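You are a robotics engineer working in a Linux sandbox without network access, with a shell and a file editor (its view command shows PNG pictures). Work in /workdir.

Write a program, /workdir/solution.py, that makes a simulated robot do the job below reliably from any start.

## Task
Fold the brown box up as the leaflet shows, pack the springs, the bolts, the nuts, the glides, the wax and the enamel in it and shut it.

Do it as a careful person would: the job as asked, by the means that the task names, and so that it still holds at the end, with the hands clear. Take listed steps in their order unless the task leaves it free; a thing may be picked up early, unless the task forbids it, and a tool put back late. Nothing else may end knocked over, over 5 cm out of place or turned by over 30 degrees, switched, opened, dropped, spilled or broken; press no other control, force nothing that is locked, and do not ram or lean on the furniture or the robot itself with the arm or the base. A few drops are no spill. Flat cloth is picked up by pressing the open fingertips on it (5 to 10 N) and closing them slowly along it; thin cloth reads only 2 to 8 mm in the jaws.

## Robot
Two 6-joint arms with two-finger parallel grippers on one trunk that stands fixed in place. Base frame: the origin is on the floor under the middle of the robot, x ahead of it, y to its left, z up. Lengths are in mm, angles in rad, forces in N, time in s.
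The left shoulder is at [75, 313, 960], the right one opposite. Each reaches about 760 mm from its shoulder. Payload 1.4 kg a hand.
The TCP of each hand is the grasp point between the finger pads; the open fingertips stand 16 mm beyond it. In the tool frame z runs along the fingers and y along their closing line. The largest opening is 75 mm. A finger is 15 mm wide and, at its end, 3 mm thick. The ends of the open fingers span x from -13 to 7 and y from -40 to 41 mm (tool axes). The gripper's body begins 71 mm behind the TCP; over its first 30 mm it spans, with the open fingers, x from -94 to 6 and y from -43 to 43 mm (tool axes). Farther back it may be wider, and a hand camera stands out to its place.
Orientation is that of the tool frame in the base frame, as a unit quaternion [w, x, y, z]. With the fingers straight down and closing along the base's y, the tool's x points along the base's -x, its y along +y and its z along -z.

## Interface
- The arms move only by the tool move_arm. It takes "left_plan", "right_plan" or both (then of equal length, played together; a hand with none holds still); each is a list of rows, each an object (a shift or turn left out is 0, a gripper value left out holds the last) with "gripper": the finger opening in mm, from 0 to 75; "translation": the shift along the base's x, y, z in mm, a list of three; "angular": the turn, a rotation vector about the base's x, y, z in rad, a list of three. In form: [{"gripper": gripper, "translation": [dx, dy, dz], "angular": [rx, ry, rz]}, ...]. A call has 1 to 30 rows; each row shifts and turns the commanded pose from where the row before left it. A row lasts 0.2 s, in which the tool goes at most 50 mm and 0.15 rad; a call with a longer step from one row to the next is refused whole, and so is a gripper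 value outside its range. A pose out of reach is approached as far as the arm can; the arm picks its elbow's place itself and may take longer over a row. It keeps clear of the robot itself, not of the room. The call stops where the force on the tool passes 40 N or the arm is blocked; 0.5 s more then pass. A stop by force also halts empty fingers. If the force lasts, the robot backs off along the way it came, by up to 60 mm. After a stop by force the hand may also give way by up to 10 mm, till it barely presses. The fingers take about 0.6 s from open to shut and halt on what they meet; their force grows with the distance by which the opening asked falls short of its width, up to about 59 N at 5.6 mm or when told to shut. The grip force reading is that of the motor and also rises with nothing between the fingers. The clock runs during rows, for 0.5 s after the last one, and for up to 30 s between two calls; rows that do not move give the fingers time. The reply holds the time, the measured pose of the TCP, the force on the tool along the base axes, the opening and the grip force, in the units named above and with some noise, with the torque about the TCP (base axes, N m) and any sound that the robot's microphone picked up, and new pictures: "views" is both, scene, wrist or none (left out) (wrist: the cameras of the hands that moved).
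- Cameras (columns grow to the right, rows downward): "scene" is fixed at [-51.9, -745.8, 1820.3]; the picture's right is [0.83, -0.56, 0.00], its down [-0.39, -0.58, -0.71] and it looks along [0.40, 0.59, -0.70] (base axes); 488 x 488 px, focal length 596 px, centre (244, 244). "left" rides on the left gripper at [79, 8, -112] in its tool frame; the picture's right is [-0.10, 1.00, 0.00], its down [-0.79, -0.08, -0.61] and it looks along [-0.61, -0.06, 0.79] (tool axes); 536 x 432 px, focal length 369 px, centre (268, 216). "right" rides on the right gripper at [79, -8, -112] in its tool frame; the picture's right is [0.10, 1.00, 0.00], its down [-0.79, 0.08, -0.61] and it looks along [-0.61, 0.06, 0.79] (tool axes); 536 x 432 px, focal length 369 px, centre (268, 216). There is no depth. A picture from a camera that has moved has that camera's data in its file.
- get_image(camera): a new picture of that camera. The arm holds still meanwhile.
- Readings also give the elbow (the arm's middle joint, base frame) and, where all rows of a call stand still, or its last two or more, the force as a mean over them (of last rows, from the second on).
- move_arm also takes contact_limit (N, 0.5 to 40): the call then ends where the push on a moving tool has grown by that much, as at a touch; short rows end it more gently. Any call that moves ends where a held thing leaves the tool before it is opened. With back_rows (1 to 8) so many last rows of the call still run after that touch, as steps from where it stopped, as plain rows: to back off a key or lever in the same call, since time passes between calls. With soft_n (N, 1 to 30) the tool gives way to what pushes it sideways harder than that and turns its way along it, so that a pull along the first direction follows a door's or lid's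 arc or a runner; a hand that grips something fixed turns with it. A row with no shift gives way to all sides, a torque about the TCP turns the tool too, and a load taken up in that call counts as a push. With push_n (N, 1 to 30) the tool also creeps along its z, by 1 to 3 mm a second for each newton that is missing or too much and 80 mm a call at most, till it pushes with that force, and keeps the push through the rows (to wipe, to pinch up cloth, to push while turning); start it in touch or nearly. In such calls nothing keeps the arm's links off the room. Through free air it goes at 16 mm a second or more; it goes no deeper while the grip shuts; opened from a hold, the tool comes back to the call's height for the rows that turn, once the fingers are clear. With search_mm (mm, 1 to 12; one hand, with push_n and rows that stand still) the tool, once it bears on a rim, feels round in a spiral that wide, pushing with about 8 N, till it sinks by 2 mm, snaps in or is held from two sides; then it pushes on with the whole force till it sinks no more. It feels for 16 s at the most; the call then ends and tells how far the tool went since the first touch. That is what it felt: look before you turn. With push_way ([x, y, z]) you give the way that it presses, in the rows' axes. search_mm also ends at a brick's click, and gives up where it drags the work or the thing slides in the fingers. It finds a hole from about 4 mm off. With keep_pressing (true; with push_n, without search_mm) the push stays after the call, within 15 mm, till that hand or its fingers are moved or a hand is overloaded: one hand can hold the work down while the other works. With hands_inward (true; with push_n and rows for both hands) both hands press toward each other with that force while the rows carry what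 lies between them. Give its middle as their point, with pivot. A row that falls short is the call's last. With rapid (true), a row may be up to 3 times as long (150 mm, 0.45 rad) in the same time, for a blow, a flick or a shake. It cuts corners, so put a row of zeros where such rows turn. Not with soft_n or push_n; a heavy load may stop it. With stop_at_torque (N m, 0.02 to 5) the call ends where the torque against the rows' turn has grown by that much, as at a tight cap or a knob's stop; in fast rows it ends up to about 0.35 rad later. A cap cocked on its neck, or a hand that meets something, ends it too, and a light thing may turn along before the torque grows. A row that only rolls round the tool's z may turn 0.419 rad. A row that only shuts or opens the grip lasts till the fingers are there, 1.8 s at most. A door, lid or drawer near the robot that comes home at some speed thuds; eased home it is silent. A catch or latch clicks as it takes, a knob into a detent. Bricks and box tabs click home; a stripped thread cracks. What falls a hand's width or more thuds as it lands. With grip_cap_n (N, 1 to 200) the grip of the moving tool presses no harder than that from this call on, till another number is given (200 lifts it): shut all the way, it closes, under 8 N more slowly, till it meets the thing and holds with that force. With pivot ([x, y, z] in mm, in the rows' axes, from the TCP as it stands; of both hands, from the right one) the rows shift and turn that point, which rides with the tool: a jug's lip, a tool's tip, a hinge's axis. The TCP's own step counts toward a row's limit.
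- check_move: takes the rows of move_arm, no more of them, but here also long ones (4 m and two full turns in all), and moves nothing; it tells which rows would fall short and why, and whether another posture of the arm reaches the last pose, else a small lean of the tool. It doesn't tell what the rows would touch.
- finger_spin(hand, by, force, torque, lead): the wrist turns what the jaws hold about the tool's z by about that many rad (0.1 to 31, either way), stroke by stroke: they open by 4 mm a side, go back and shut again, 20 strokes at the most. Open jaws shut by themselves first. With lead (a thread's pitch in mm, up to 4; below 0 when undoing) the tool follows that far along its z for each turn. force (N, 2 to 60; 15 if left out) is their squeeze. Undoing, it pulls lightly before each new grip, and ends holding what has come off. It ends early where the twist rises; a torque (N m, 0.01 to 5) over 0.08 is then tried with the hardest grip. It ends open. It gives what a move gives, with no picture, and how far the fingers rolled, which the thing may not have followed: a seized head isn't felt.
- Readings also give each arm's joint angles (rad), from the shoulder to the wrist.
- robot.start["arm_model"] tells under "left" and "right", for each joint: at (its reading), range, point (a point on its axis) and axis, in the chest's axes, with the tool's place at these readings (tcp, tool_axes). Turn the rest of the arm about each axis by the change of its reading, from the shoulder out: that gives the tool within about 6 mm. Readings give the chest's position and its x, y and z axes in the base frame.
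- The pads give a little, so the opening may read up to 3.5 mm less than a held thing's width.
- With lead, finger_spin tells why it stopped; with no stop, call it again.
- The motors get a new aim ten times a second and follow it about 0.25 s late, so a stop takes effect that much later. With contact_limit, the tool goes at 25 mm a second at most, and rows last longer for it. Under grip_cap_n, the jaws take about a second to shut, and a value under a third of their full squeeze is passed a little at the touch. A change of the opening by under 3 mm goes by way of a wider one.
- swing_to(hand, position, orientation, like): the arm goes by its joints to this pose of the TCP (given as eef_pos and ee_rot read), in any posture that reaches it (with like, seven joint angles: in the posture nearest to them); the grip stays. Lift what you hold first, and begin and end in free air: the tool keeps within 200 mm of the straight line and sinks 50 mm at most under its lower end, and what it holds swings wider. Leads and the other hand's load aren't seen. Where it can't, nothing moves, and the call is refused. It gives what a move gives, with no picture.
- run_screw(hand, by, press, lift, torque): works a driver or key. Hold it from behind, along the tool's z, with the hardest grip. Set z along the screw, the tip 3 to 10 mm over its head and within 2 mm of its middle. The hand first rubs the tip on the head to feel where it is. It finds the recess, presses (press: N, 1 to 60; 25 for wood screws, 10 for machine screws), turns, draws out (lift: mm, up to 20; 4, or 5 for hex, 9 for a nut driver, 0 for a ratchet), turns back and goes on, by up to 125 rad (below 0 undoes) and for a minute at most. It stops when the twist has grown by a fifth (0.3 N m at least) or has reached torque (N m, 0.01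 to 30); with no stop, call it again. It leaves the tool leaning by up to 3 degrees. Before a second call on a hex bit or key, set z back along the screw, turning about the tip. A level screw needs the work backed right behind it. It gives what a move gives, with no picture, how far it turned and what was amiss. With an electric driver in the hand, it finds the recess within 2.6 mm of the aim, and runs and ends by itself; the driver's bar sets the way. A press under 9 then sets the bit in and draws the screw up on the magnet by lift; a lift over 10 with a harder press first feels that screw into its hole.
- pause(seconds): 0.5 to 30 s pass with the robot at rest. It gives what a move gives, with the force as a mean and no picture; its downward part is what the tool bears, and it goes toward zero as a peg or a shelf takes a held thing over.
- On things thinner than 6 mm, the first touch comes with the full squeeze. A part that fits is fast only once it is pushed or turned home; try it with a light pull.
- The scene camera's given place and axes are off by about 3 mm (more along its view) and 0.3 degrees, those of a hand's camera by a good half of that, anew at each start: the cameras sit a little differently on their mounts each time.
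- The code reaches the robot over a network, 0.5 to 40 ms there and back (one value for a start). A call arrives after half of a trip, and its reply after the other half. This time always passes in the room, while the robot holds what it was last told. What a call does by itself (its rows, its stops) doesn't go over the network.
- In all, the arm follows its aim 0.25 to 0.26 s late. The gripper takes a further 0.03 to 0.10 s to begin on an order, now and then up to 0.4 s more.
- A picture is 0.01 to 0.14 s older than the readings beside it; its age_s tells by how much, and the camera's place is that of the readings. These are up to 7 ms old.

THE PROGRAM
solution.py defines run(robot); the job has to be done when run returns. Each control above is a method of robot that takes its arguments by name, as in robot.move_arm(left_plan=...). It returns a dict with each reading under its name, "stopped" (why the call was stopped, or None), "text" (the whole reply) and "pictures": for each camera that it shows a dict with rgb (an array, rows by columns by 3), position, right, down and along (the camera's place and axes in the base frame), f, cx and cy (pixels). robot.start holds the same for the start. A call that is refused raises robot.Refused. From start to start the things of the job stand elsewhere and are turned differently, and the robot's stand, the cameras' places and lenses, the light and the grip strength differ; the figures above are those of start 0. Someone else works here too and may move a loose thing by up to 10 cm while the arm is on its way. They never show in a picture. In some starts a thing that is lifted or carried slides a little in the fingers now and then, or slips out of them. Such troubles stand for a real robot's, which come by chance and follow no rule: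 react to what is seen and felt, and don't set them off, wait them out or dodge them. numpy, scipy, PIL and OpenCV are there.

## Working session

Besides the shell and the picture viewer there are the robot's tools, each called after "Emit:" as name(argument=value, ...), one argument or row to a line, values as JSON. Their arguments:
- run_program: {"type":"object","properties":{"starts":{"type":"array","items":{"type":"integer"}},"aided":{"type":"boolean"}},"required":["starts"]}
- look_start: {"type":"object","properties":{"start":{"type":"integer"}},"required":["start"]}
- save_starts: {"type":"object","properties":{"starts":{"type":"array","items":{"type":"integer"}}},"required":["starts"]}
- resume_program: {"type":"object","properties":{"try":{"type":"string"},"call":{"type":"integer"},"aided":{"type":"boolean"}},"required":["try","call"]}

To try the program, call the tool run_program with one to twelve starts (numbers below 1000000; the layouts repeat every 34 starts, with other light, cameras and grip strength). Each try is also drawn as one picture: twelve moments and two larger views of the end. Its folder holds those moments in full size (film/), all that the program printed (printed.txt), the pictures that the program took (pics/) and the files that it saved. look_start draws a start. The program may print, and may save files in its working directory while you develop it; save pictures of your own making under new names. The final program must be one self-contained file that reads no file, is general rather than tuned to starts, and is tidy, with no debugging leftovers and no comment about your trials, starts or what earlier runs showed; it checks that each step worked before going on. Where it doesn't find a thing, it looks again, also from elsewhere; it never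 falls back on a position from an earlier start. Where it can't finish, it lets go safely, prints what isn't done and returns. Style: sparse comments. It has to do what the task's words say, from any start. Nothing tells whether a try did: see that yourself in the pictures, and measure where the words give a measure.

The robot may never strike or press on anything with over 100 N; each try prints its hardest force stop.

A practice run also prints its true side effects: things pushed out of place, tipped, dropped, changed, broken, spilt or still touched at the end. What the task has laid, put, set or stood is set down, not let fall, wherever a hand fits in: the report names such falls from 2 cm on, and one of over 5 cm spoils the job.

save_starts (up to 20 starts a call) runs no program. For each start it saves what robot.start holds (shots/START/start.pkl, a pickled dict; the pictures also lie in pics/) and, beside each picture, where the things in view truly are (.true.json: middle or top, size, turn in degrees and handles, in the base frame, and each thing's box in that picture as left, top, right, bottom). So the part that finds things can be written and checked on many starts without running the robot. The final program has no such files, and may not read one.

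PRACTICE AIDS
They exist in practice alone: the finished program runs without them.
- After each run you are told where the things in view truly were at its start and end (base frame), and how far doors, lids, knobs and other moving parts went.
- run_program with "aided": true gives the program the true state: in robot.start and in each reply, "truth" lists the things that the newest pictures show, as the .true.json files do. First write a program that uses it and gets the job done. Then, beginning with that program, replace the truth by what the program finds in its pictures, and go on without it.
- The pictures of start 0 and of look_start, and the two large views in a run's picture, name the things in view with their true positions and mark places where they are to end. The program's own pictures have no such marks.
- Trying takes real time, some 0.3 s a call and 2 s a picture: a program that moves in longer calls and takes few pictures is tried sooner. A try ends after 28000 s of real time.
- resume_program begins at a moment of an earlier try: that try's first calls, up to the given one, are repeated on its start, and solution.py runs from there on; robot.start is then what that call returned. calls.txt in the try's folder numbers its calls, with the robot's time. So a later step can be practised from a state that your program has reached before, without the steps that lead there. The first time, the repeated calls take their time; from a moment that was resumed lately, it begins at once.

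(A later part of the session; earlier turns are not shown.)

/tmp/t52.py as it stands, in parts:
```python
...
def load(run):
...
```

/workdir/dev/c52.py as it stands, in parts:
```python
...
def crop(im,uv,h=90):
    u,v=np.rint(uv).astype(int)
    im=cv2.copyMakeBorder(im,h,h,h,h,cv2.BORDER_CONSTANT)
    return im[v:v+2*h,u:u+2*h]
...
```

Emit:
run_program(
  starts=[75,71,100,69,70,72,74,77,78,80,83,93],
)

```text
start 75: the program ran to its end; ended at 1840 s after 683 calls; force stops 0; side effects: none; picture: runs/063_start75/film.png
truly, at the start (base frame, mm): brown box middle [360.0, 38.0, 752.0], turned -180.0 degrees; springs middle [524.0, 380.0, 759.0], turned -98.0 degrees; brown box inside top [360.0, 36.0, 754.0], turned -180.0 degrees; bolts middle [368.0, 408.0, 756.0], turned 153.0 degrees; nuts middle [183.0, 248.0, 759.0], turned -155.0 degrees; glides middle [287.0, -368.0, 761.0], turned -173.0 degrees; wax middle [242.0, -497.0, 749.0], turned -29.0 degrees; enamel middle [356.0, -434.0, 760.0], turned -13.0 degrees; brown box front wall middle [359.0, 161.0, 752.0], turned to -0.0 degrees (shut 90.0, open 0.0); brown box back wall middle [360.0, -85.0, 752.0], turned to -0.0 degrees (shut 90.0, open 0.0); brown box right front ear middle [231.0, 159.0, 752.0], turned to -0.0 degrees (shut 90.0, open 0.0); brown box wall top middle [358.0, 191.0, 752.0], turned to -0.0 degrees (shut 90.0, open 0.0); brown box lid middle [361.0, -203.0, 752.0], turned to 0.0 degrees (shut 90.0, open 0.0); brown box right back ear middle [232.0, -86.0, 752.0], turned to 0.0 degrees (shut 90.0, open 0.0); brown box right lid wing middle [244.0, -208.0, 752.0], turned to 0.0 degrees (shut 90.0, open 0.0); brown box inner wall middle [358.0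, 220.0, 752.0], turned to 0.0 degrees (shut 90.0, open 0.0)
truly, at the end (base frame, mm): brown box wall top middle [362.0, 131.0, 806.0], turned to 88.9 degrees (shut 90.0, open 0.0); brown box front wall middle [361.0, 134.0, 779.0], turned to 89.5 degrees (shut 90.0, open 0.0); brown box inner wall middle [362.0, 127.0, 780.0], turned to 90.3 degrees (shut 90.0, open 0.0); brown box lid flap middle [362.0, 122.0, 777.0], turned to 85.5 degrees (shut 90.0, open 0.0); brown box lid middle [365.0, 30.0, 802.0], turned to 94.3 degrees (shut 90.0, open 0.0); brown box right side middle [263.0, 33.0, 779.0], turned to 89.8 degrees (shut 90.0, open 0.0); brown box right lid wing middle [268.0, 29.0, 781.0], turned to 89.1 degrees (shut 90.0, open 0.0); brown box back wall middle [368.0, -61.0, 779.0], turned to 87.8 degrees (shut 90.0, open 0.0)
truly, parts that move: brown box front wall turns from 90 (shut) to 0 (open) degrees: -0 at the start, -0 to 90.6 on the way, 89.5 at the end; brown box back wall turns from 90 (shut) to 0 (open) degrees: -0 at the start, -0.1 to 90.5 on the way, 87.8 at the end; brown box right front ear turns from 90 (shut) to 0 (open) degrees: -0 at the start, -66.1 to 149.3 on the way, 89.6 at the end; brown box wall top turns from 90 (shut) to 0 (open) degrees: -0 at the start, -0 to 97.6 on the way, 88.9 at the end; brown box lid turns from 90 (shut) to 0 (open) degrees: 0 at the start, -1.6 to 94.3 on the way, 94.3 at the end; brown box right back ear turns from 90 (shut) to 0 (open) degrees: 0 at the start, -66.1 to 144.3 on the way, 89.5 at the end; brown box right lid wing turns from 90 (shut) to 0 (open) degrees: 0 at the start, 0 to 150.6 on the way, 89.1 at the end; brown box inner wall turns from 90 (shut) to 0 (open) degrees: 0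 at the start, 0 to 110 on the way, 90.3 at the end

start 71: the program ran to its end; ended at 2084 s after 822 calls; force stops 0; side effects: none; picture: runs/063_start71/film.png
truly, at the start (base frame, mm): brown box middle [501.0, 48.0, 752.0], turned 179.0 degrees; springs middle [638.0, 366.0, 759.0], turned -161.0 degrees; brown box inside top [501.0, 47.0, 754.0], turned 179.0 degrees; nuts middle [313.0, 43.0, 755.0], turned 102.0 degrees; glides middle [352.0, -410.0, 761.0], turned -78.0 degrees; wax middle [434.0, -475.0, 756.0], turned -141.0 degrees; enamel middle [518.0, -392.0, 760.0], turned 175.0 degrees; brown box right lid wing middle [377.0, -194.0, 752.0], turned to 0.0 degrees (shut 90.0, open 0.0); brown box right back ear middle [370.0, -71.0, 752.0], turned to 0.0 degrees (shut 90.0, open 0.0); brown box lid middle [495.0, -193.0, 752.0], turned to 0.0 degrees (shut 90.0, open 0.0); brown box right front ear middle [376.0, 174.0, 752.0], turned to -0.0 degrees (shut 90.0, open 0.0); brown box right side middle [373.0, 51.0, 752.0], turned to 0.0 degrees (shut 90.0, open 0.0); brown box lid flap middle [492.0, -306.0, 752.0], turned to 0.0 degrees (shut 90.0, open 0.0); brown box back wall middle [498.0, -75.0, 752.0], turned to -0.0 degrees (shut 90.0, open 0.0); packing board middle [499.0, -33.0, 745.0], turned -91.0 degrees; brown box front wall middle [504.0, 172.0, 752.0], turned to -0.0 degrees (shut 90.0, open 0.0)
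truly, at the end (base frame, mm): brown box wall top middle [451.0, 137.0, 806.0], turned to 88.6 degrees (shut 90.0, open 0.0); brown box front wall middle [451.0, 141.0, 779.0], turned to 89.5 degrees (shut 90.0, open 0.0); brown box inner wall middle [451.0, 134.0, 780.0], turned to 90.6 degrees (shut 90.0, open 0.0); brown box lid flap middle [451.0, 129.0, 777.0], turned to 85.5 degrees (shut 90.0, open 0.0); brown box right side middle [348.0, 45.0, 779.0], turned to 89.6 degrees (shut 90.0, open 0.0); brown box right lid wing middle [353.0, 41.0, 781.0], turned to 90.9 degrees (shut 90.0, open 0.0); brown box lid middle [450.0, 37.0, 802.0], turned to 94.3 degrees (shut 90.0, open 0.0)
truly, parts that move: brown box right lid wing turns from 90 (shut) to 0 (open) degrees: 0 at the start, 0 to 155.9 on the way, 90.9 at the end; brown box right back ear turns from 90 (shut) to 0 (open) degrees: 0 at the start, -1.2 to 145.4 on the way, 89.5 at the end; brown box lid turns from 90 (shut) to 0 (open) degrees: 0 at the start, -2.7 to 94.3 on the way, 94.3 at the end; brown box right front ear turns from 90 (shut) to 0 (open) degrees: -0 at the start, -9.7 to 148.8 on the way, 89.6 at the end; brown box right side turns from 90 (shut) to 0 (open) degrees: 0 at the start, 0 to 139.4 on the way, 89.6 at the end; brown box lid flap turns from 90 (shut) to 0 (open) degrees: 0 at the start, 0 to 139.3 on the way, 85.5 at the end; brown box back wall turns from 90 (shut) to 0 (open) degrees: -0 at the start, -0.1 to 90.5 on the way, 87.8 at the end; brown box front wall turns from 90 (shut) to 0 (open) degrees: -0 at the start, -0 to 90.6 on the way, 89.5 at the end

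start 100: the program ran to its end; ended at 1848 s after 680 calls; force stops 0; side effects: none; picture: runs/063_start100/film.png
truly, at the start (base frame, mm): brown box middle [409.0, 203.0, 752.0], turned -179.0 degrees; springs middle [551.0, 421.0, 759.0], turned -87.0 degrees; brown box inside top [409.0, 202.0, 754.0], turned -179.0 degrees; bolts middle [508.0, 560.0, 758.0], turned -179.0 degrees; nuts middle [411.0, 476.0, 760.0], turned -47.0 degrees; glides middle [575.0, -259.0, 761.0], turned -98.0 degrees; wax middle [473.0, -321.0, 756.0], turned -175.0 degrees; enamel middle [267.0, -285.0, 760.0], turned 45.0 degrees; brown box right front ear middle [279.0, 324.0, 752.0], turned to -0.0 degrees (shut 90.0, open 0.0); brown box inner wall middle [407.0, 386.0, 752.0], turned to 0.0 degrees (shut 90.0, open 0.0); brown box wall top middle [407.0, 356.0, 752.0], turned to 0.0 degrees (shut 90.0, open 0.0); brown box lid flap middle [413.0, -151.0, 752.0], turned to 0.0 degrees (shut 90.0, open 0.0); brown box front wall middle [407.0, 327.0, 752.0], turned to -0.0 degrees (shut 90.0, open 0.0); brown box right side middle [280.0, 202.0, 752.0], turned to 0.0 degrees (shut 90.0, open 0.0); brown box right lid wing middle [293.0, -43.0, 752.0], turned to 0.0 degrees (shut 90.0, open 0.0); brown box lid middle [411.0, -38.0, 752.0], turned to 0.0 degrees (shut 90.0, open 0.0)
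truly, at the end (base frame, mm): brown box wall top middle [405.0, 274.0, 805.0], turned to 91.7 degrees (shut 90.0, open 0.0); brown box front wall middle [404.0, 277.0, 779.0], turned to 89.5 degrees (shut 90.0, open 0.0); brown box inner wall middle [405.0, 270.0, 779.0], turned to 87.6 degrees (shut 90.0, open 0.0); brown box lid flap middle [406.0, 265.0, 777.0], turned to 85.5 degrees (shut 90.0, open 0.0); brown box right side middle [313.0, 170.0, 779.0], turned to 89.6 degrees (shut 90.0, open 0.0); brown box right lid wing middle [319.0, 166.0, 781.0], turned to 91.2 degrees (shut 90.0, open 0.0); brown box lid middle [415.0, 174.0, 802.0], turned to 94.3 degrees (shut 90.0, open 0.0); brown box left side middle [515.0, 191.0, 779.0], turned to 90.0 degrees (shut 90.0, open 0.0); packing board middle [411.0, 120.0, 745.0], turned -89.0 degrees; brown box right back ear middle [352.0, 80.0, 779.0], turned to 89.5 degrees (shut 90.0, open 0.0)
truly, parts that move: brown box right front ear turns from 90 (shut) to 0 (open) degrees: -0 at the start, -45.8 to 148 on the way, 89.6 at the end; brown box inner wall turns from 90 (shut) to 0 (open) degrees: 0 at the start, -1.1 to 110.4 on the way, 87.6 at the end; brown box wall top turns from 90 (shut) to 0 (open) degrees: 0 at the start, -1.5 to 97.9 on the way, 91.7 at the end; brown box lid flap turns from 90 (shut) to 0 (open) degrees: 0 at the start, 0 to 136.4 on the way, 85.5 at the end; brown box front wall turns from 90 (shut) to 0 (open) degrees: -0 at the start, -0 to 90.5 on the way, 89.5 at the end; brown box right side turns from 90 (shut) to 0 (open) degrees: 0 at the start, 0 to 151.1 on the way, 89.6 at the end; brown box right lid wing turns from 90 (shut) to 0 (open) degrees: 0 at the start, 0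 to 157.8 on the way, 91.2 at the end; brown box lid turns from 90 (shut) to 0 (open) degrees: 0 at the start, -1.6 to 94.3 on the way, 94.3 at the end

start 69: the program ran to its end; ended at 1767 s after 664 calls; force stops 0; side effects: none; picture: runs/063_start69/film.png
truly, at the start (base frame, mm): brown box middle [410.0, 52.0, 752.0], turned -180.0 degrees; springs middle [481.0, 409.0, 758.0], turned 53.0 degrees; brown box inside top [410.0, 50.0, 754.0], turned -180.0 degrees; bolts middle [496.0, 303.0, 761.0], turned -168.0 degrees; nuts middle [306.0, 376.0, 760.0], turned -105.0 degrees; glides middle [439.0, -501.0, 750.0], turned 39.0 degrees; wax middle [327.0, -497.0, 749.0], turned 58.0 degrees; enamel middle [229.0, -350.0, 756.0], turned 42.0 degrees; brown box right lid wing middle [292.0, -193.0, 752.0], turned to 0.0 degrees (shut 90.0, open 0.0); brown box right front ear middle [282.0, 174.0, 752.0], turned to -0.0 degrees (shut 90.0, open 0.0); brown box right back ear middle [282.0, -71.0, 752.0], turned to 0.0 degrees (shut 90.0, open 0.0); brown box right side middle [282.0, 52.0, 752.0], turned to 0.0 degrees (shut 90.0, open 0.0); brown box lid middle [410.0, -190.0, 752.0], turned to 0.0 degrees (shut 90.0, open 0.0); brown box front wall middle [410.0, 175.0, 752.0], turned to -0.0 degrees (shut 90.0, open 0.0); brown box wall top middle [410.0, 205.0, 752.0], turned to 0.0 degrees (shut 90.0, open 0.0); brown box back wall middle [410.0, -72.0, 752.0], turned to -0.0 degrees (shut 90.0, open 0.0)
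truly, at the end (base frame, mm): brown box wall top middle [415.0, 161.0, 806.0], turned to 84.8 degrees (shut 90.0, open 0.0); brown box front wall middle [415.0, 164.0, 779.0], turned to 89.5 degrees (shut 90.0, open 0.0); brown box inner wall middle [415.0, 157.0, 780.0], turned to 94.4 degrees (shut 90.0, open 0.0); brown box lid flap middle [415.0, 153.0, 777.0], turned to 85.5 degrees (shut 90.0, open 0.0); brown box right side middle [315.0, 66.0, 779.0], turned to 89.8 degrees (shut 90.0, open 0.0); brown box right lid wing middle [320.0, 62.0, 781.0], turned to 90.7 degrees (shut 90.0, open 0.0); brown box lid middle [416.0, 60.0, 802.0], turned to 94.3 degrees (shut 90.0, open 0.0)
truly, parts that move: brown box right lid wing turns from 90 (shut) to 0 (open) degrees: 0 at the start, 0 to 156.4 on the way, 90.7 at the end; brown box right front ear turns from 90 (shut) to 0 (open) degrees: -0 at the start, -42.9 to 147 on the way, 89.6 at the end; brown box right back ear turns from 90 (shut) to 0 (open) degrees: 0 at the start, -42.8 to 146.3 on the way, 87.3 at the end; brown box right side turns from 90 (shut) to 0 (open) degrees: 0 at the start, 0 to 150.3 on the way, 89.8 at the end; brown box lid turns from 90 (shut) to 0 (open) degrees: 0 at the start, -1.6 to 94.3 on the way, 94.3 at the end; brown box front wall turns from 90 (shut) to 0 (open) degrees: -0 at the start, -0 to 90.6 on the way, 89.5 at the end; brown box wall top turns from 90 (shut) to 0 (open) degrees: 0 at the start, 0 to 97.9 on the way, 84.8 at the end; brown box back wall turns from 90 (shut) to 0 (open) degrees: -0 at the start, -0.1 to 90.5 on the way, 87.8 at the end
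near: a hand was stopped

start 70: the program ran to its end; ended at 1863 s after 683 calls; force stops 0; side effects: none; picture: runs/063_start70/film.png
truly, at the start (base frame, mm): brown box middle [460.0, 152.0, 752.0], turned -180.0 degrees; springs middle [426.0, 497.0, 759.0], turned 17.0 degrees; brown box inside top [460.0, 150.0, 754.0], turned -180.0 degrees; bolts middle [605.0, 515.0, 758.0], turned -128.0 degrees; nuts middle [294.0, 379.0, 760.0], turned 12.0 degrees; glides middle [295.0, -319.0, 761.0], turned -150.0 degrees; wax middle [558.0, -403.0, 749.0], turned -175.0 degrees; enamel middle [394.0, -347.0, 760.0], turned 178.0 degrees; brown box right front ear middle [332.0, 274.0, 752.0], turned to -0.0 degrees (shut 90.0, open 0.0); brown box right side middle [332.0, 152.0, 752.0], turned to 0.0 degrees (shut 90.0, open 0.0); brown box front wall middle [460.0, 275.0, 752.0], turned to -0.0 degrees (shut 90.0, open 0.0); brown box wall top middle [460.0, 305.0, 752.0], turned to -0.0 degrees (shut 90.0, open 0.0); brown box inner wall middle [460.0, 334.0, 752.0], turned to 0.0 degrees (shut 90.0, open 0.0); brown box right back ear middle [332.0, 29.0, 752.0], turned to 0.0 degrees (shut 90.0, open 0.0); packing board middle [460.0, 70.0, 745.0], turned -90.0 degrees; brown box back wall middle [460.0, 29.0, 752.0], turned to -0.0 degrees (shut 90.0, open 0.0)
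truly, at the end (base frame, mm): brown box wall top middle [418.0, 242.0, 806.0], turned to 81.5 degrees (shut 90.0, open 0.0); brown box front wall middle [418.0, 245.0, 779.0], turned to 89.5 degrees (shut 90.0, open 0.0); brown box inner wall middle [418.0, 238.0, 780.0], turned to 97.6 degrees (shut 90.0, open 0.0); brown box lid flap middle [417.0, 233.0, 777.0], turned to 85.5 degrees (shut 90.0, open 0.0); brown box right side middle [316.0, 149.0, 779.0], turned to 90.7 degrees (shut 90.0, open 0.0); brown box right lid wing middle [320.0, 144.0, 781.0], turned to 90.4 degrees (shut 90.0, open 0.0); brown box lid middle [417.0, 141.0, 802.0], turned to 94.3 degrees (shut 90.0, open 0.0); brown box left side middle [518.0, 147.0, 779.0], turned to 90.0 degrees (shut 90.0, open 0.0)
truly, parts that move: brown box right front ear turns from 90 (shut) to 0 (open) degrees: -0 at the start, -61.8 to 150.9 on the way, 89.6 at the end; brown box right side turns from 90 (shut) to 0 (open) degrees: 0 at the start, 0 to 156.7 on the way, 90.7 at the end; brown box front wall turns from 90 (shut) to 0 (open) degrees: -0 at the start, -0 to 90.6 on the way, 89.5 at the end; brown box wall top turns from 90 (shut) to 0 (open) degrees: -0 at the start, -0 to 97.9 on the way, 81.5 at the end; brown box inner wall turns from 90 (shut) to 0 (open) degrees: 0 at the start, 0 to 110.8 on the way, 97.6 at the end; brown box right back ear turns from 90 (shut) to 0 (open) degrees: 0 at the start, -65.1 to 145.3 on the way, 90 at the end; brown box back wall turns from 90 (shut) to 0 (open) degrees: -0 at the start, -0.1 to 90.5 on the way, 87.7 at the end; brown box lid flap turns from 90 (shut) to 0 (open) degrees: 0 at the start, 0 to 131.3 on the way, 85.5 at the end

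start 72: the program ran to its end; ended at 1833 s after 677 calls; force stops 0; side effects: none; picture: runs/063_start72/film.png
truly, at the start (base frame, mm): brown box middle [410.0, 52.0, 752.0], turned -180.0 degrees; springs middle [469.0, 394.0, 759.0], turned -120.0 degrees; brown box inside top [410.0, 50.0, 754.0], turned -180.0 degrees; nuts middle [250.0, 254.0, 760.0], turned 14.0 degrees; glides middle [549.0, -411.0, 761.0], turned 41.0 degrees; wax middle [382.0, -504.0, 749.0], turned 65.0 degrees; enamel middle [265.0, -391.0, 760.0], turned 177.0 degrees; brown box right front ear middle [282.0, 174.0, 752.0], turned to -0.0 degrees (shut 90.0, open 0.0); brown box right side middle [282.0, 52.0, 752.0], turned to 0.0 degrees (shut 90.0, open 0.0); brown box front wall middle [410.0, 175.0, 752.0], turned to -0.0 degrees (shut 90.0, open 0.0); brown box wall top middle [410.0, 205.0, 752.0], turned to -0.0 degrees (shut 90.0, open 0.0); brown box inner wall middle [410.0, 234.0, 752.0], turned to 0.0 degrees (shut 90.0, open 0.0); packing board middle [410.0, -30.0, 745.0], turned -90.0 degrees; brown box right back ear middle [282.0, -71.0, 752.0], turned to 0.0 degrees (shut 90.0, open 0.0); brown box back wall middle [410.0, -72.0, 752.0], turned to -0.0 degrees (shut 90.0, open 0.0); brown box left front ear middle [538.0, 174.0, 752.0], turned to -0.0 degrees (shut 90.0, open 0.0)
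truly, at the end (base frame, mm): brown box wall top middle [417.0, 144.0, 806.0], turned to 88.9 degrees (shut 90.0, open 0.0); brown box front wall middle [417.0, 147.0, 779.0], turned to 89.5 degrees (shut 90.0, open 0.0); brown box inner wall middle [418.0, 140.0, 780.0], turned to 90.3 degrees (shut 90.0, open 0.0); brown box lid flap middle [418.0, 135.0, 777.0], turned to 85.5 degrees (shut 90.0, open 0.0); brown box right side middle [317.0, 49.0, 779.0], turned to 90.2 degrees (shut 90.0, open 0.0); brown box right lid wing middle [323.0, 44.0, 781.0], turned to 91.7 degrees (shut 90.0, open 0.0); brown box lid middle [419.0, 43.0, 802.0], turned to 94.3 degrees (shut 90.0, open 0.0)
truly, parts that move: brown box right front ear turns from 90 (shut) to 0 (open) degrees: -0 at the start, -60.5 to 151.8 on the way, 89.6 at the end; brown box right side turns from 90 (shut) to 0 (open) degrees: 0 at the start, 0 to 160.2 on the way, 90.2 at the end; brown box front wall turns from 90 (shut) to 0 (open) degrees: -0 at the start, -0 to 90.6 on the way, 89.5 at the end; brown box wall top turns from 90 (shut) to 0 (open) degrees: -0 at the start, -0 to 97.5 on the way, 88.9 at the end; brown box inner wall turns from 90 (shut) to 0 (open) degrees: 0 at the start, 0 to 110.8 on the way, 90.3 at the end; brown box right back ear turns from 90 (shut) to 0 (open) degrees: 0 at the start, -76.2 to 146.8 on the way, 90 at the end; brown box back wall turns from 90 (shut) to 0 (open) degrees: -0 at the start, -0.1 to 90.5 on the way, 87.8 at the end; brown box left front ear turns from 90 (shut) to 0 (open) degrees: -0 at the start, -63.1 to 151.7 on the way, 90.2 at the end

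start 74: the program ran to its end; ended at 1749 s after 650 calls; force stops 0; side effects: none; picture: runs/063_start74/film.png
truly, at the start (base frame, mm): brown box middle [448.0, 172.0, 752.0], turned -179.0 degrees; springs middle [562.0, 515.0, 759.0], turned -126.0 degrees; brown box inside top [448.0, 170.0, 754.0], turned -179.0 degrees; bolts middle [284.0, 440.0, 761.0], turned -122.0 degrees; nuts middle [300.0, 512.0, 760.0], turned 1.0 degrees; glides middle [620.0, -197.0, 761.0], turned 15.0 degrees; wax middle [440.0, -243.0, 760.0], turned -169.0 degrees; enamel middle [328.0, -398.0, 749.0], turned 173.0 degrees; brown box right front ear middle [318.0, 292.0, 752.0], turned to -0.0 degrees (shut 90.0, open 0.0); brown box right side middle [320.0, 169.0, 752.0], turned to 0.0 degrees (shut 90.0, open 0.0); brown box front wall middle [446.0, 295.0, 752.0], turned to -0.0 degrees (shut 90.0, open 0.0); brown box wall top middle [445.0, 325.0, 752.0], turned to -0.0 degrees (shut 90.0, open 0.0); brown box inner wall middle [445.0, 354.0, 752.0], turned to 0.0 degrees (shut 90.0, open 0.0); brown box right back ear middle [323.0, 47.0, 752.0], turned to 0.0 degrees (shut 90.0, open 0.0); brown box lid flap middle [455.0, -183.0, 752.0], turned to 0.0 degrees (shut 90.0, open 0.0); packing board middle [450.0, 90.0, 745.0], turned -89.0 degrees
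truly, at the end (base frame, mm): brown box wall top middle [397.0, 278.0, 806.0], turned to 81.4 degrees (shut 90.0, open 0.0); brown box front wall middle [397.0, 281.0, 779.0], turned to 89.5 degrees (shut 90.0, open 0.0); brown box inner wall middle [397.0, 274.0, 780.0], turned to 97.8 degrees (shut 90.0, open 0.0); brown box lid flap middle [397.0, 270.0, 777.0], turned to 85.5 degrees (shut 90.0, open 0.0); brown box right side middle [294.0, 187.0, 779.0], turned to 89.6 degrees (shut 90.0, open 0.0); brown box right lid wing middle [299.0, 182.0, 781.0], turned to 92.3 degrees (shut 90.0, open 0.0); brown box lid middle [395.0, 178.0, 802.0], turned to 94.3 degrees (shut 90.0, open 0.0); brown box left side middle [497.0, 183.0, 779.0], turned to 90.0 degrees (shut 90.0, open 0.0); brown box back wall middle [393.0, 87.0, 779.0], turned to 87.8 degrees (shut 90.0, open 0.0)
truly, parts that move: brown box right front ear turns from 90 (shut) to 0 (open) degrees: -0 at the start, -22.4 to 151.3 on the way, 89.6 at the end; brown box right side turns from 90 (shut) to 0 (open) degrees: 0 at the start, 0 to 150.2 on the way, 89.6 at the end; brown box front wall turns from 90 (shut) to 0 (open) degrees: -0 at the start, -0 to 90.5 on the way, 89.5 at the end; brown box wall top turns from 90 (shut) to 0 (open) degrees: -0 at the start, -0 to 97.7 on the way, 81.4 at the end; brown box inner wall turns from 90 (shut) to 0 (open) degrees: 0 at the start, 0 to 109.7 on the way, 97.8 at the end; brown box right back ear turns from 90 (shut) to 0 (open) degrees: 0 at the start, -42.7 to 144.5 on the way, 90 at the end; brown box lid flap turns from 90 (shut) to 0 (open) degrees: 0 at the start, 0 to 134.8 on the way, 85.5 at the end; brown box right lid wing turns from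 90 (shut) to 0 (open) degrees: 0 at the start, 0 to 154.9 on the way, 92.3 at the end

start 77: the program ran to its end; ended at 1917 s after 747 calls; force stops 0; side effects: none; picture: runs/063_start77/film.png
truly, at the start (base frame, mm): brown box middle [510.0, 48.0, 752.0], turned -180.0 degrees; springs middle [648.0, 335.0, 759.0], turned -41.0 degrees; bolts middle [365.0, 267.0, 761.0], turned -21.0 degrees; nuts middle [492.0, 395.0, 760.0], turned 104.0 degrees; glides middle [619.0, -457.0, 761.0], turned -139.0 degrees; wax middle [476.0, -370.0, 760.0], turned -54.0 degrees; enamel middle [329.0, -279.0, 755.0], turned 14.0 degrees; brown box right back ear middle [383.0, -76.0, 752.0], turned to 0.0 degrees (shut 90.0, open 0.0); brown box right lid wing middle [394.0, -198.0, 752.0], turned to 0.0 degrees (shut 90.0, open 0.0); brown box right side middle [382.0, 47.0, 752.0], turned to 0.0 degrees (shut 90.0, open 0.0); brown box back wall middle [511.0, -76.0, 752.0], turned to -0.0 degrees (shut 90.0, open 0.0); packing board middle [511.0, -34.0, 745.0], turned -90.0 degrees; brown box lid middle [512.0, -194.0, 752.0], turned to 0.0 degrees (shut 90.0, open 0.0); brown box lid flap middle [513.0, -307.0, 752.0], turned to 0.0 degrees (shut 90.0, open 0.0); brown box right front ear middle [381.0, 169.0, 752.0], turned to -0.0 degrees (shut 90.0, open 0.0); brown box left back ear middle [639.0, -74.0, 752.0], turned to 0.0 degrees (shut 90.0, open 0.0)
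truly, at the end (base frame, mm): brown box wall top middle [437.0, 148.0, 806.0], turned to 85.5 degrees (shut 90.0, open 0.0); brown box front wall middle [437.0, 152.0, 779.0], turned to 89.5 degrees (shut 90.0, open 0.0); brown box inner wall middle [437.0, 145.0, 780.0], turned to 93.7 degrees (shut 90.0, open 0.0); brown box lid flap middle [437.0, 140.0, 777.0], turned to 85.5 degrees (shut 90.0, open 0.0); brown box right side middle [338.0, 52.0, 779.0], turned to 89.6 degrees (shut 90.0, open 0.0); brown box right lid wing middle [343.0, 48.0, 781.0], turned to 90.4 degrees (shut 90.0, open 0.0); brown box lid middle [440.0, 48.0, 802.0], turned to 94.3 degrees (shut 90.0, open 0.0)
truly, parts that move: brown box right back ear turns from 90 (shut) to 0 (open) degrees: 0 at the start, -27.9 to 147 on the way, 89.5 at the end; brown box right lid wing turns from 90 (shut) to 0 (open) degrees: 0 at the start, 0 to 155.7 on the way, 90.4 at the end; brown box right side turns from 90 (shut) to 0 (open) degrees: 0 at the start, 0 to 146.2 on the way, 89.6 at the end; brown box back wall turns from 90 (shut) to 0 (open) degrees: -0 at the start, -0.1 to 90.5 on the way, 87.8 at the end; brown box lid turns from 90 (shut) to 0 (open) degrees: 0 at the start, -1.6 to 94.3 on the way, 94.3 at the end; brown box lid flap turns from 90 (shut) to 0 (open) degrees: 0 at the start, 0 to 141.5 on the way, 85.5 at the end; brown box right front ear turns from 90 (shut) to 0 (open) degrees: -0 at the start, -27.9 to 148.4 on the way, 89.6 at the end; brown box left back ear turns from 90 (shut) to 0 (open) degrees: 0 at the start, -63.7 to 147.4 on the way, 90 at the end

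start 78: the program ran to its end; ended at 2762 s after 1051 calls; force stops 12, the hardest at 43 N; side effects: none; picture: runs/063_start78/film.png
truly, at the start (base frame, mm): brown box middle [410.0, 52.0, 752.0], turned -180.0 degrees; springs middle [599.0, 329.0, 756.0], turned -173.0 degrees; brown box inside top [410.0, 50.0, 754.0], turned -180.0 degrees; bolts middle [245.0, 420.0, 756.0], turned -142.0 degrees; nuts middle [469.0, 301.0, 760.0], turned -115.0 degrees; glides middle [576.0, -339.0, 761.0], turned 64.0 degrees; wax middle [535.0, -467.0, 758.0], turned 179.0 degrees; enamel middle [337.0, -443.0, 760.0], turned -54.0 degrees; brown box lid flap middle [410.0, -303.0, 752.0], turned to 0.0 degrees (shut 90.0, open 0.0); brown box inner wall middle [410.0, 234.0, 752.0], turned to 0.0 degrees (shut 90.0, open 0.0); brown box right front ear middle [282.0, 174.0, 752.0], turned to -0.0 degrees (shut 90.0, open 0.0); brown box wall top middle [410.0, 205.0, 752.0], turned to 0.0 degrees (shut 90.0, open 0.0); brown box right lid wing middle [292.0, -193.0, 752.0], turned to 0.0 degrees (shut 90.0, open 0.0); brown box front wall middle [410.0, 175.0, 752.0], turned to -0.0 degrees (shut 90.0, open 0.0); brown box lid middle [410.0, -190.0, 752.0], turned to 0.0 degrees (shut 90.0, open 0.0); brown box left front ear middle [538.0, 174.0, 752.0], turned to -0.0 degrees (shut 90.0, open 0.0)
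truly, at the end (base frame, mm): brown box middle [403.0, 120.0, 752.0], turned -171.0 degrees; springs middle [450.0, 163.0, 762.0], turned 99.0 degrees; brown box inside top [403.0, 118.0, 754.0], turned -171.0 degrees; bolts middle [345.0, 154.0, 764.0], turned -171.0 degrees; nuts middle [410.0, 123.0, 763.0], turned -171.0 degrees; glides middle [355.0, 94.0, 764.0], turned 145.0 degrees; wax middle [421.0, 67.0, 763.0], turned 6.0 degrees; enamel middle [361.0, 80.0, 783.0], turned 158.0 degrees; brown box wall top middle [388.0, 212.0, 806.0], turned to 89.0 degrees (shut 90.0, open 0.0); brown box front wall middle [388.0, 216.0, 779.0], turned to 89.5 degrees (shut 90.0, open 0.0); brown box right front ear middle [316.0, 201.0, 779.0], turned to 89.6 degrees (shut 90.0, open 0.0); brown box inner wall middle [389.0, 209.0, 780.0], turned to 90.2 degrees (shut 90.0, open 0.0); brown box lid flap middle [409.0, 86.0, 968.0], turned to 57.1 degrees (shut 90.0, open 0.0); brown box right side middle [302.0, 104.0, 779.0], turned to 89.2 degrees (shut 90.0, open 0.0); brown box left side middle [504.0, 136.0, 779.0], turned to 89.2 degrees (shut 90.0, open 0.0); brown box right lid wing middle [317.0, 33.0, 875.0], turned to 85.1 degrees (shut 90.0, open 0.0)
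truly, parts that move: brown box lid flap turns from 90 (shut) to 0 (open) degrees: 0 at the start, -27.1 to 141.9 on the way, 57.1 at the end; brown box inner wall turns from 90 (shut) to 0 (open) degrees: 0 at the start, 0 to 110.5 on the way, 90.2 at the end; brown box right front ear turns from 90 (shut) to 0 (open) degrees: -0 at the start, -69.4 to 146.7 on the way, 89.6 at the end; brown box wall top turns from 90 (shut) to 0 (open) degrees: 0 at the start, 0 to 97.8 on the way, 89 at the end; brown box right lid wing turns from 90 (shut) to 0 (open) degrees: 0 at the start, 0 to 157.3 on the way, 85.1 at the end; brown box front wall turns from 90 (shut) to 0 (open) degrees: -0 at the start, -0 to 90.6 on the way, 89.5 at the end; brown box lid turns from 90 (shut) to 0 (open) degrees: 0 at the start, -1.6 to 92.3 on the way, 58.8 at the end; brown box left front ear turns from 90 (shut) to 0 (open) degrees: -0 at the start, -28.2 to 150 on the way, 89.6 at the end
lid: the lid does not come over
lid: the lid does not come over
the lid does not stay shut
lid: the lid does not come over
lid: the lid does not come over
lid: the lid does not come over
lid: the lid does not come over
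lid: the lid does not come over
the lid does not stay shut
lid: the lid does not come over
lid: the lid does not come over
lid: the lid does not come over
lid: the lid does not come over
lid: the lid does not come over
Not done: shutting the lid (the lid does not stay shut)

start 80: the program ran to its end; ended at 1930 s after 765 calls; force stops 0; side effects: none; picture: runs/063_start80/film.png
truly, at the start (base frame, mm): brown box middle [503.0, 51.0, 752.0], turned -180.0 degrees; springs middle [451.0, 367.0, 759.0], turned 10.0 degrees; brown box inside top [503.0, 49.0, 754.0], turned -180.0 degrees; bolts middle [613.0, 410.0, 758.0], turned 166.0 degrees; nuts middle [352.0, 413.0, 757.0], turned -15.0 degrees; glides middle [401.0, -392.0, 761.0], turned 67.0 degrees; wax middle [515.0, -474.0, 756.0], turned 64.0 degrees; enamel middle [410.0, -473.0, 756.0], turned -135.0 degrees; brown box right front ear middle [374.0, 173.0, 752.0], turned to -0.0 degrees (shut 90.0, open 0.0); brown box right side middle [375.0, 50.0, 752.0], turned to 0.0 degrees (shut 90.0, open 0.0); brown box front wall middle [502.0, 174.0, 752.0], turned to -0.0 degrees (shut 90.0, open 0.0); brown box wall top middle [502.0, 204.0, 752.0], turned to 0.0 degrees (shut 90.0, open 0.0); brown box inner wall middle [502.0, 234.0, 752.0], turned to 0.0 degrees (shut 90.0, open 0.0); brown box right back ear middle [375.0, -72.0, 752.0], turned to 0.0 degrees (shut 90.0, open 0.0); packing board middle [503.0, -31.0, 745.0], turned -90.0 degrees; brown box lid flap middle [505.0, -304.0, 752.0], turned to 0.0 degrees (shut 90.0, open 0.0)
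truly, at the end (base frame, mm): brown box inside top [434.0, 55.0, 754.0], turned -179.0 degrees; brown box wall top middle [433.0, 150.0, 806.0], turned to 90.0 degrees (shut 90.0, open 0.0); brown box front wall middle [433.0, 153.0, 779.0], turned to 89.5 degrees (shut 90.0, open 0.0); brown box inner wall middle [433.0, 146.0, 779.0], turned to 89.2 degrees (shut 90.0, open 0.0); brown box lid flap middle [433.0, 141.0, 777.0], turned to 85.5 degrees (shut 90.0, open 0.0); brown box right side middle [333.0, 55.0, 779.0], turned to 89.6 degrees (shut 90.0, open 0.0); brown box right lid wing middle [337.0, 51.0, 781.0], turned to 88.8 degrees (shut 90.0, open 0.0); brown box lid middle [435.0, 49.0, 802.0], turned to 94.3 degrees (shut 90.0, open 0.0)
truly, parts that move: brown box right front ear turns from 90 (shut) to 0 (open) degrees: -0 at the start, -13 to 149.9 on the way, 89.6 at the end; brown box right side turns from 90 (shut) to 0 (open) degrees: 0 at the start, 0 to 141.6 on the way, 89.6 at the end; brown box front wall turns from 90 (shut) to 0 (open) degrees: -0 at the start, -0 to 90.6 on the way, 89.5 at the end; brown box wall top turns from 90 (shut) to 0 (open) degrees: 0 at the start, 0 to 97.2 on the way, 90 at the end; brown box inner wall turns from 90 (shut) to 0 (open) degrees: 0 at the start, 0 to 110.2 on the way, 89.2 at the end; brown box right back ear turns from 90 (shut) to 0 (open) degrees: 0 at the start, -15.3 to 143.5 on the way, 89.5 at the end; brown box lid flap turns from 90 (shut) to 0 (open) degrees: 0 at the start, 0 to 136.1 on the way, 85.5 at the end; brown box right lid wing turns from 90 (shut) to 0 (open) degrees: 0 at the start, 0 to 150.6 on the way, 88.8 at the end

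start 83: the program ran to its end; ended at 1805 s after 679 calls; force stops 0; side effects: none; picture: runs/063_start83/film.png
truly, at the start (base frame, mm): brown box middle [460.0, 102.0, 752.0], turned -180.0 degrees; springs middle [540.0, 434.0, 759.0], turned 36.0 degrees; brown box inside top [460.0, 100.0, 754.0], turned -180.0 degrees; bolts middle [296.0, 444.0, 761.0], turned -61.0 degrees; nuts middle [329.0, 301.0, 760.0], turned -177.0 degrees; glides middle [628.0, -268.0, 761.0], turned -26.0 degrees; wax middle [503.0, -344.0, 760.0], turned -153.0 degrees; enamel middle [278.0, -272.0, 755.0], turned -176.0 degrees; brown box right front ear middle [332.0, 224.0, 752.0], turned to -0.0 degrees (shut 90.0, open 0.0); brown box right side middle [332.0, 102.0, 752.0], turned to 0.0 degrees (shut 90.0, open 0.0); brown box front wall middle [460.0, 225.0, 752.0], turned to -0.0 degrees (shut 90.0, open 0.0); brown box wall top middle [460.0, 255.0, 752.0], turned to -0.0 degrees (shut 90.0, open 0.0); brown box inner wall middle [460.0, 284.0, 752.0], turned to 0.0 degrees (shut 90.0, open 0.0); brown box right back ear middle [332.0, -21.0, 752.0], turned to 0.0 degrees (shut 90.0, open 0.0); packing board middle [460.0, 20.0, 745.0], turned -90.0 degrees; brown box left front ear middle [588.0, 224.0, 752.0], turned to -0.0 degrees (shut 90.0, open 0.0)
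truly, at the end (base frame, mm): brown box wall top middle [431.0, 175.0, 806.0], turned to 85.4 degrees (shut 90.0, open 0.0); brown box front wall middle [431.0, 178.0, 779.0], turned to 89.5 degrees (shut 90.0, open 0.0); brown box inner wall middle [432.0, 171.0, 780.0], turned to 93.8 degrees (shut 90.0, open 0.0); brown box lid flap middle [432.0, 166.0, 777.0], turned to 85.5 degrees (shut 90.0, open 0.0); brown box right side middle [336.0, 75.0, 779.0], turned to 89.7 degrees (shut 90.0, open 0.0); brown box right lid wing middle [341.0, 71.0, 781.0], turned to 90.0 degrees (shut 90.0, open 0.0)
truly, parts that move: brown box right front ear turns from 90 (shut) to 0 (open) degrees: -0 at the start, -51.2 to 148.8 on the way, 89.6 at the end; brown box right side turns from 90 (shut) to 0 (open) degrees: 0 at the start, 0 to 152.5 on the way, 89.7 at the end; brown box front wall turns from 90 (shut) to 0 (open) degrees: -0 at the start, -0 to 90.6 on the way, 89.5 at the end; brown box wall top turns from 90 (shut) to 0 (open) degrees: -0 at the start, -0 to 98.3 on the way, 85.4 at the end; brown box inner wall turns from 90 (shut) to 0 (open) degrees: 0 at the start, 0 to 110.6 on the way, 93.8 at the end; brown box right back ear turns from 90 (shut) to 0 (open) degrees: 0 at the start, -51.1 to 151.8 on the way, 89.5 at the end; brown box left front ear turns from 90 (shut) to 0 (open) degrees: -0 at the start, -28.1 to 149.5 on the way, 89.6 at the end; brown box lid flap turns from 90 (shut) to 0 (open) degrees: 0 at the start, 0 to 140 on the way, 85.5 at the end

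start 93: the program ran to its end; ended at 2232 s after 879 calls; force stops 0; side effects: none; picture: runs/063_start93/film.png
truly, at the start (base frame, mm): brown box middle [460.0, 2.0, 752.0], turned -180.0 degrees; springs middle [645.0, 263.0, 757.0], turned 41.0 degrees; brown box inside top [460.0, 0.0, 754.0], turned -180.0 degrees; bolts middle [389.0, 367.0, 757.0], turned 146.0 degrees; nuts middle [451.0, 253.0, 760.0], turned -58.0 degrees; glides middle [354.0, -539.0, 756.0], turned -108.0 degrees; wax middle [425.0, -555.0, 749.0], turned -116.0 degrees; enamel middle [277.0, -388.0, 755.0], turned 29.0 degrees; brown box lid flap middle [460.0, -353.0, 752.0], turned to 0.0 degrees (shut 90.0, open 0.0); brown box right lid wing middle [342.0, -243.0, 752.0], turned to 0.0 degrees (shut 90.0, open 0.0); brown box inner wall middle [460.0, 184.0, 752.0], turned to 0.0 degrees (shut 90.0, open 0.0); brown box right front ear middle [332.0, 124.0, 752.0], turned to -0.0 degrees (shut 90.0, open 0.0); brown box wall top middle [460.0, 155.0, 752.0], turned to -0.0 degrees (shut 90.0, open 0.0); brown box lid middle [460.0, -240.0, 752.0], turned to 0.0 degrees (shut 90.0, open 0.0); brown box front wall middle [460.0, 125.0, 752.0], turned to -0.0 degrees (shut 90.0, open 0.0); brown box right back ear middle [332.0, -121.0, 752.0], turned to 0.0 degrees (shut 90.0, open 0.0)
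truly, at the end (base frame, mm): brown box wall top middle [421.0, 105.0, 806.0], turned to 86.8 degrees (shut 90.0, open 0.0); brown box front wall middle [421.0, 108.0, 779.0], turned to 89.5 degrees (shut 90.0, open 0.0); brown box inner wall middle [422.0, 101.0, 780.0], turned to 92.4 degrees (shut 90.0, open 0.0); brown box lid flap middle [422.0, 97.0, 777.0], turned to 85.5 degrees (shut 90.0, open 0.0); brown box right side middle [329.0, 2.0, 779.0], turned to 89.6 degrees (shut 90.0, open 0.0); brown box right back ear middle [367.0, -88.0, 779.0], turned to 89.6 degrees (shut 90.0, open 0.0); brown box right lid wing middle [335.0, -1.0, 781.0], turned to 92.1 degrees (shut 90.0, open 0.0); brown box lid middle [431.0, 5.0, 802.0], turned to 94.3 degrees (shut 90.0, open 0.0)
truly, parts that move: brown box lid flap turns from 90 (shut) to 0 (open) degrees: 0 at the start, 0 to 137.5 on the way, 85.5 at the end; brown box right lid wing turns from 90 (shut) to 0 (open) degrees: 0 at the start, 0 to 154.9 on the way, 92.1 at the end; brown box inner wall turns from 90 (shut) to 0 (open) degrees: 0 at the start, 0 to 110.8 on the way, 92.4 at the end; brown box right front ear turns from 90 (shut) to 0 (open) degrees: -0 at the start, -6.2 to 150.2 on the way, 89.6 at the end; brown box wall top turns from 90 (shut) to 0 (open) degrees: -0 at the start, -0 to 97.3 on the way, 86.8 at the end; brown box lid turns from 90 (shut) to 0 (open) degrees: 0 at the start, -1.6 to 94.3 on the way, 94.3 at the end; brown box front wall turns from 90 (shut) to 0 (open) degrees: -0 at the start, -0 to 90.6 on the way, 89.5 at the end; brown box right back ear turns from 90 (shut) to 0 (open) degrees: 0 at the start, -17.1 to 149.2 on the way, 89.6 at the end
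springs: the springs cannot be put in place
```

```bash
cd /workdir; cmp solution.py dev/old/final063.py && echo tidy-in-place; python3 - <<'E'
from PIL import Image, ImageDraw
import os,json,numpy as np
ends={75:(365,30),71:(450,37),100:(415,174),69:(416,60),70:(417,141),72:(419,43),74:(395,178),77:(440,48),80:(435,49),83:(435,75),93:(431,5)}
W=Image.new('RGB',(6*266,4*266))
for i,(k,(x,y)) in enumerate(ends.items()):
    D=f'runs/063_start{k}/';d=json.load(open(D+'pics/000_scene.json'))
    v=np.array([x,y,765])-d['position'];z=v@d['along'];u=d['cx']+d['f']*(v@d['right'])/z;w=d['cy']+d['f']*(v@d['down'])/z
    fs=sorted([f for f in os.listdir(D+'pics') if f.endswith('scene.png')],key=lambda f:int(f.split('_')[0]))
    r=d['f']*135/z
    a=Image.open(D+'pics/'+fs[-4]).convert('RGB').crop((u-r,w-r,u+r,w+r)).resize((264,264),Image.LANCZOS);ImageDraw.Draw(a).text((4,4),f'{k} {fs[-4]}',fill=(255,255,0))
    b=Image.open(D+'film/'+sorted(os.listdir(D+'film'))[-1]).convert('RGB').resize((264,264),Image.LANCZOS)
    W.paste(a,(532*(i%3),266*(i//3)));W.paste(b,(532*(i%3)+266,266*(i//3)))
W.save('/tmp/m.png')
E
ls runs/063_start78/pics | grep png | sort -n | awk -F_ '$1>600 && $1<860' | sed 's/.png//' | tr '\n' ' '; grep -n pause runs/063_start78/calls.txt | tail -14; grep -v -E "move_arm$|pause$" runs/063_start78/calls.txt | head
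```

```text
tidy-in-place
610_left 610_right 610_scene 617_left 617_right 617_scene 628_left 628_right 628_scene 635_left 635_right 635_scene 662_left 662_right 662_scene 669_left 669_right 669_scene 692_left 692_right 692_scene 702_left 702_right 702_scene 725_left 725_right 725_scene 729_right 730_right 730_scene 733_left 733_scene 741_left 741_right 741_scene 754_left 754_scene 766_left 766_right 766_scene 770_left 770_right 770_scene 782_left 784_left 784_scene 790_left 790_scene 802_left 802_right 802_scene 806_left 806_right 806_scene 817_left 820_left 820_scene 821_left 821_scene 832_left 832_scene 839_left 839_scene 851_left 851_right 851_scene 855_left 855_right 855_scene 683:683 1658.0 s pause
707:707 1723.5 s pause
735:735 1820.5 s pause
736:736 1846.0 s pause
737:737 1871.5 s pause
742:742 1888.9 s pause
770:770 1982.4 s pause
771:771 2007.9 s pause
772:772 2033.4 s pause
777:777 2051.1 s pause
818:818 2162.5 s pause
819:819 2188.0 s pause
820:820 2213.5 s pause
825:825 2231.2 s pause
281 803.3 s swing_to
282 804.1 s swing_to
345 917.2 s swing_to
346 917.9 s swing_to
371 971.3 s swing_to
372 972.0 s swing_to
786 2065.9 s swing_to
787 2066.6 s swing_to
842 2267.9 s swing_to
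843 2268.7 s swing_to
```

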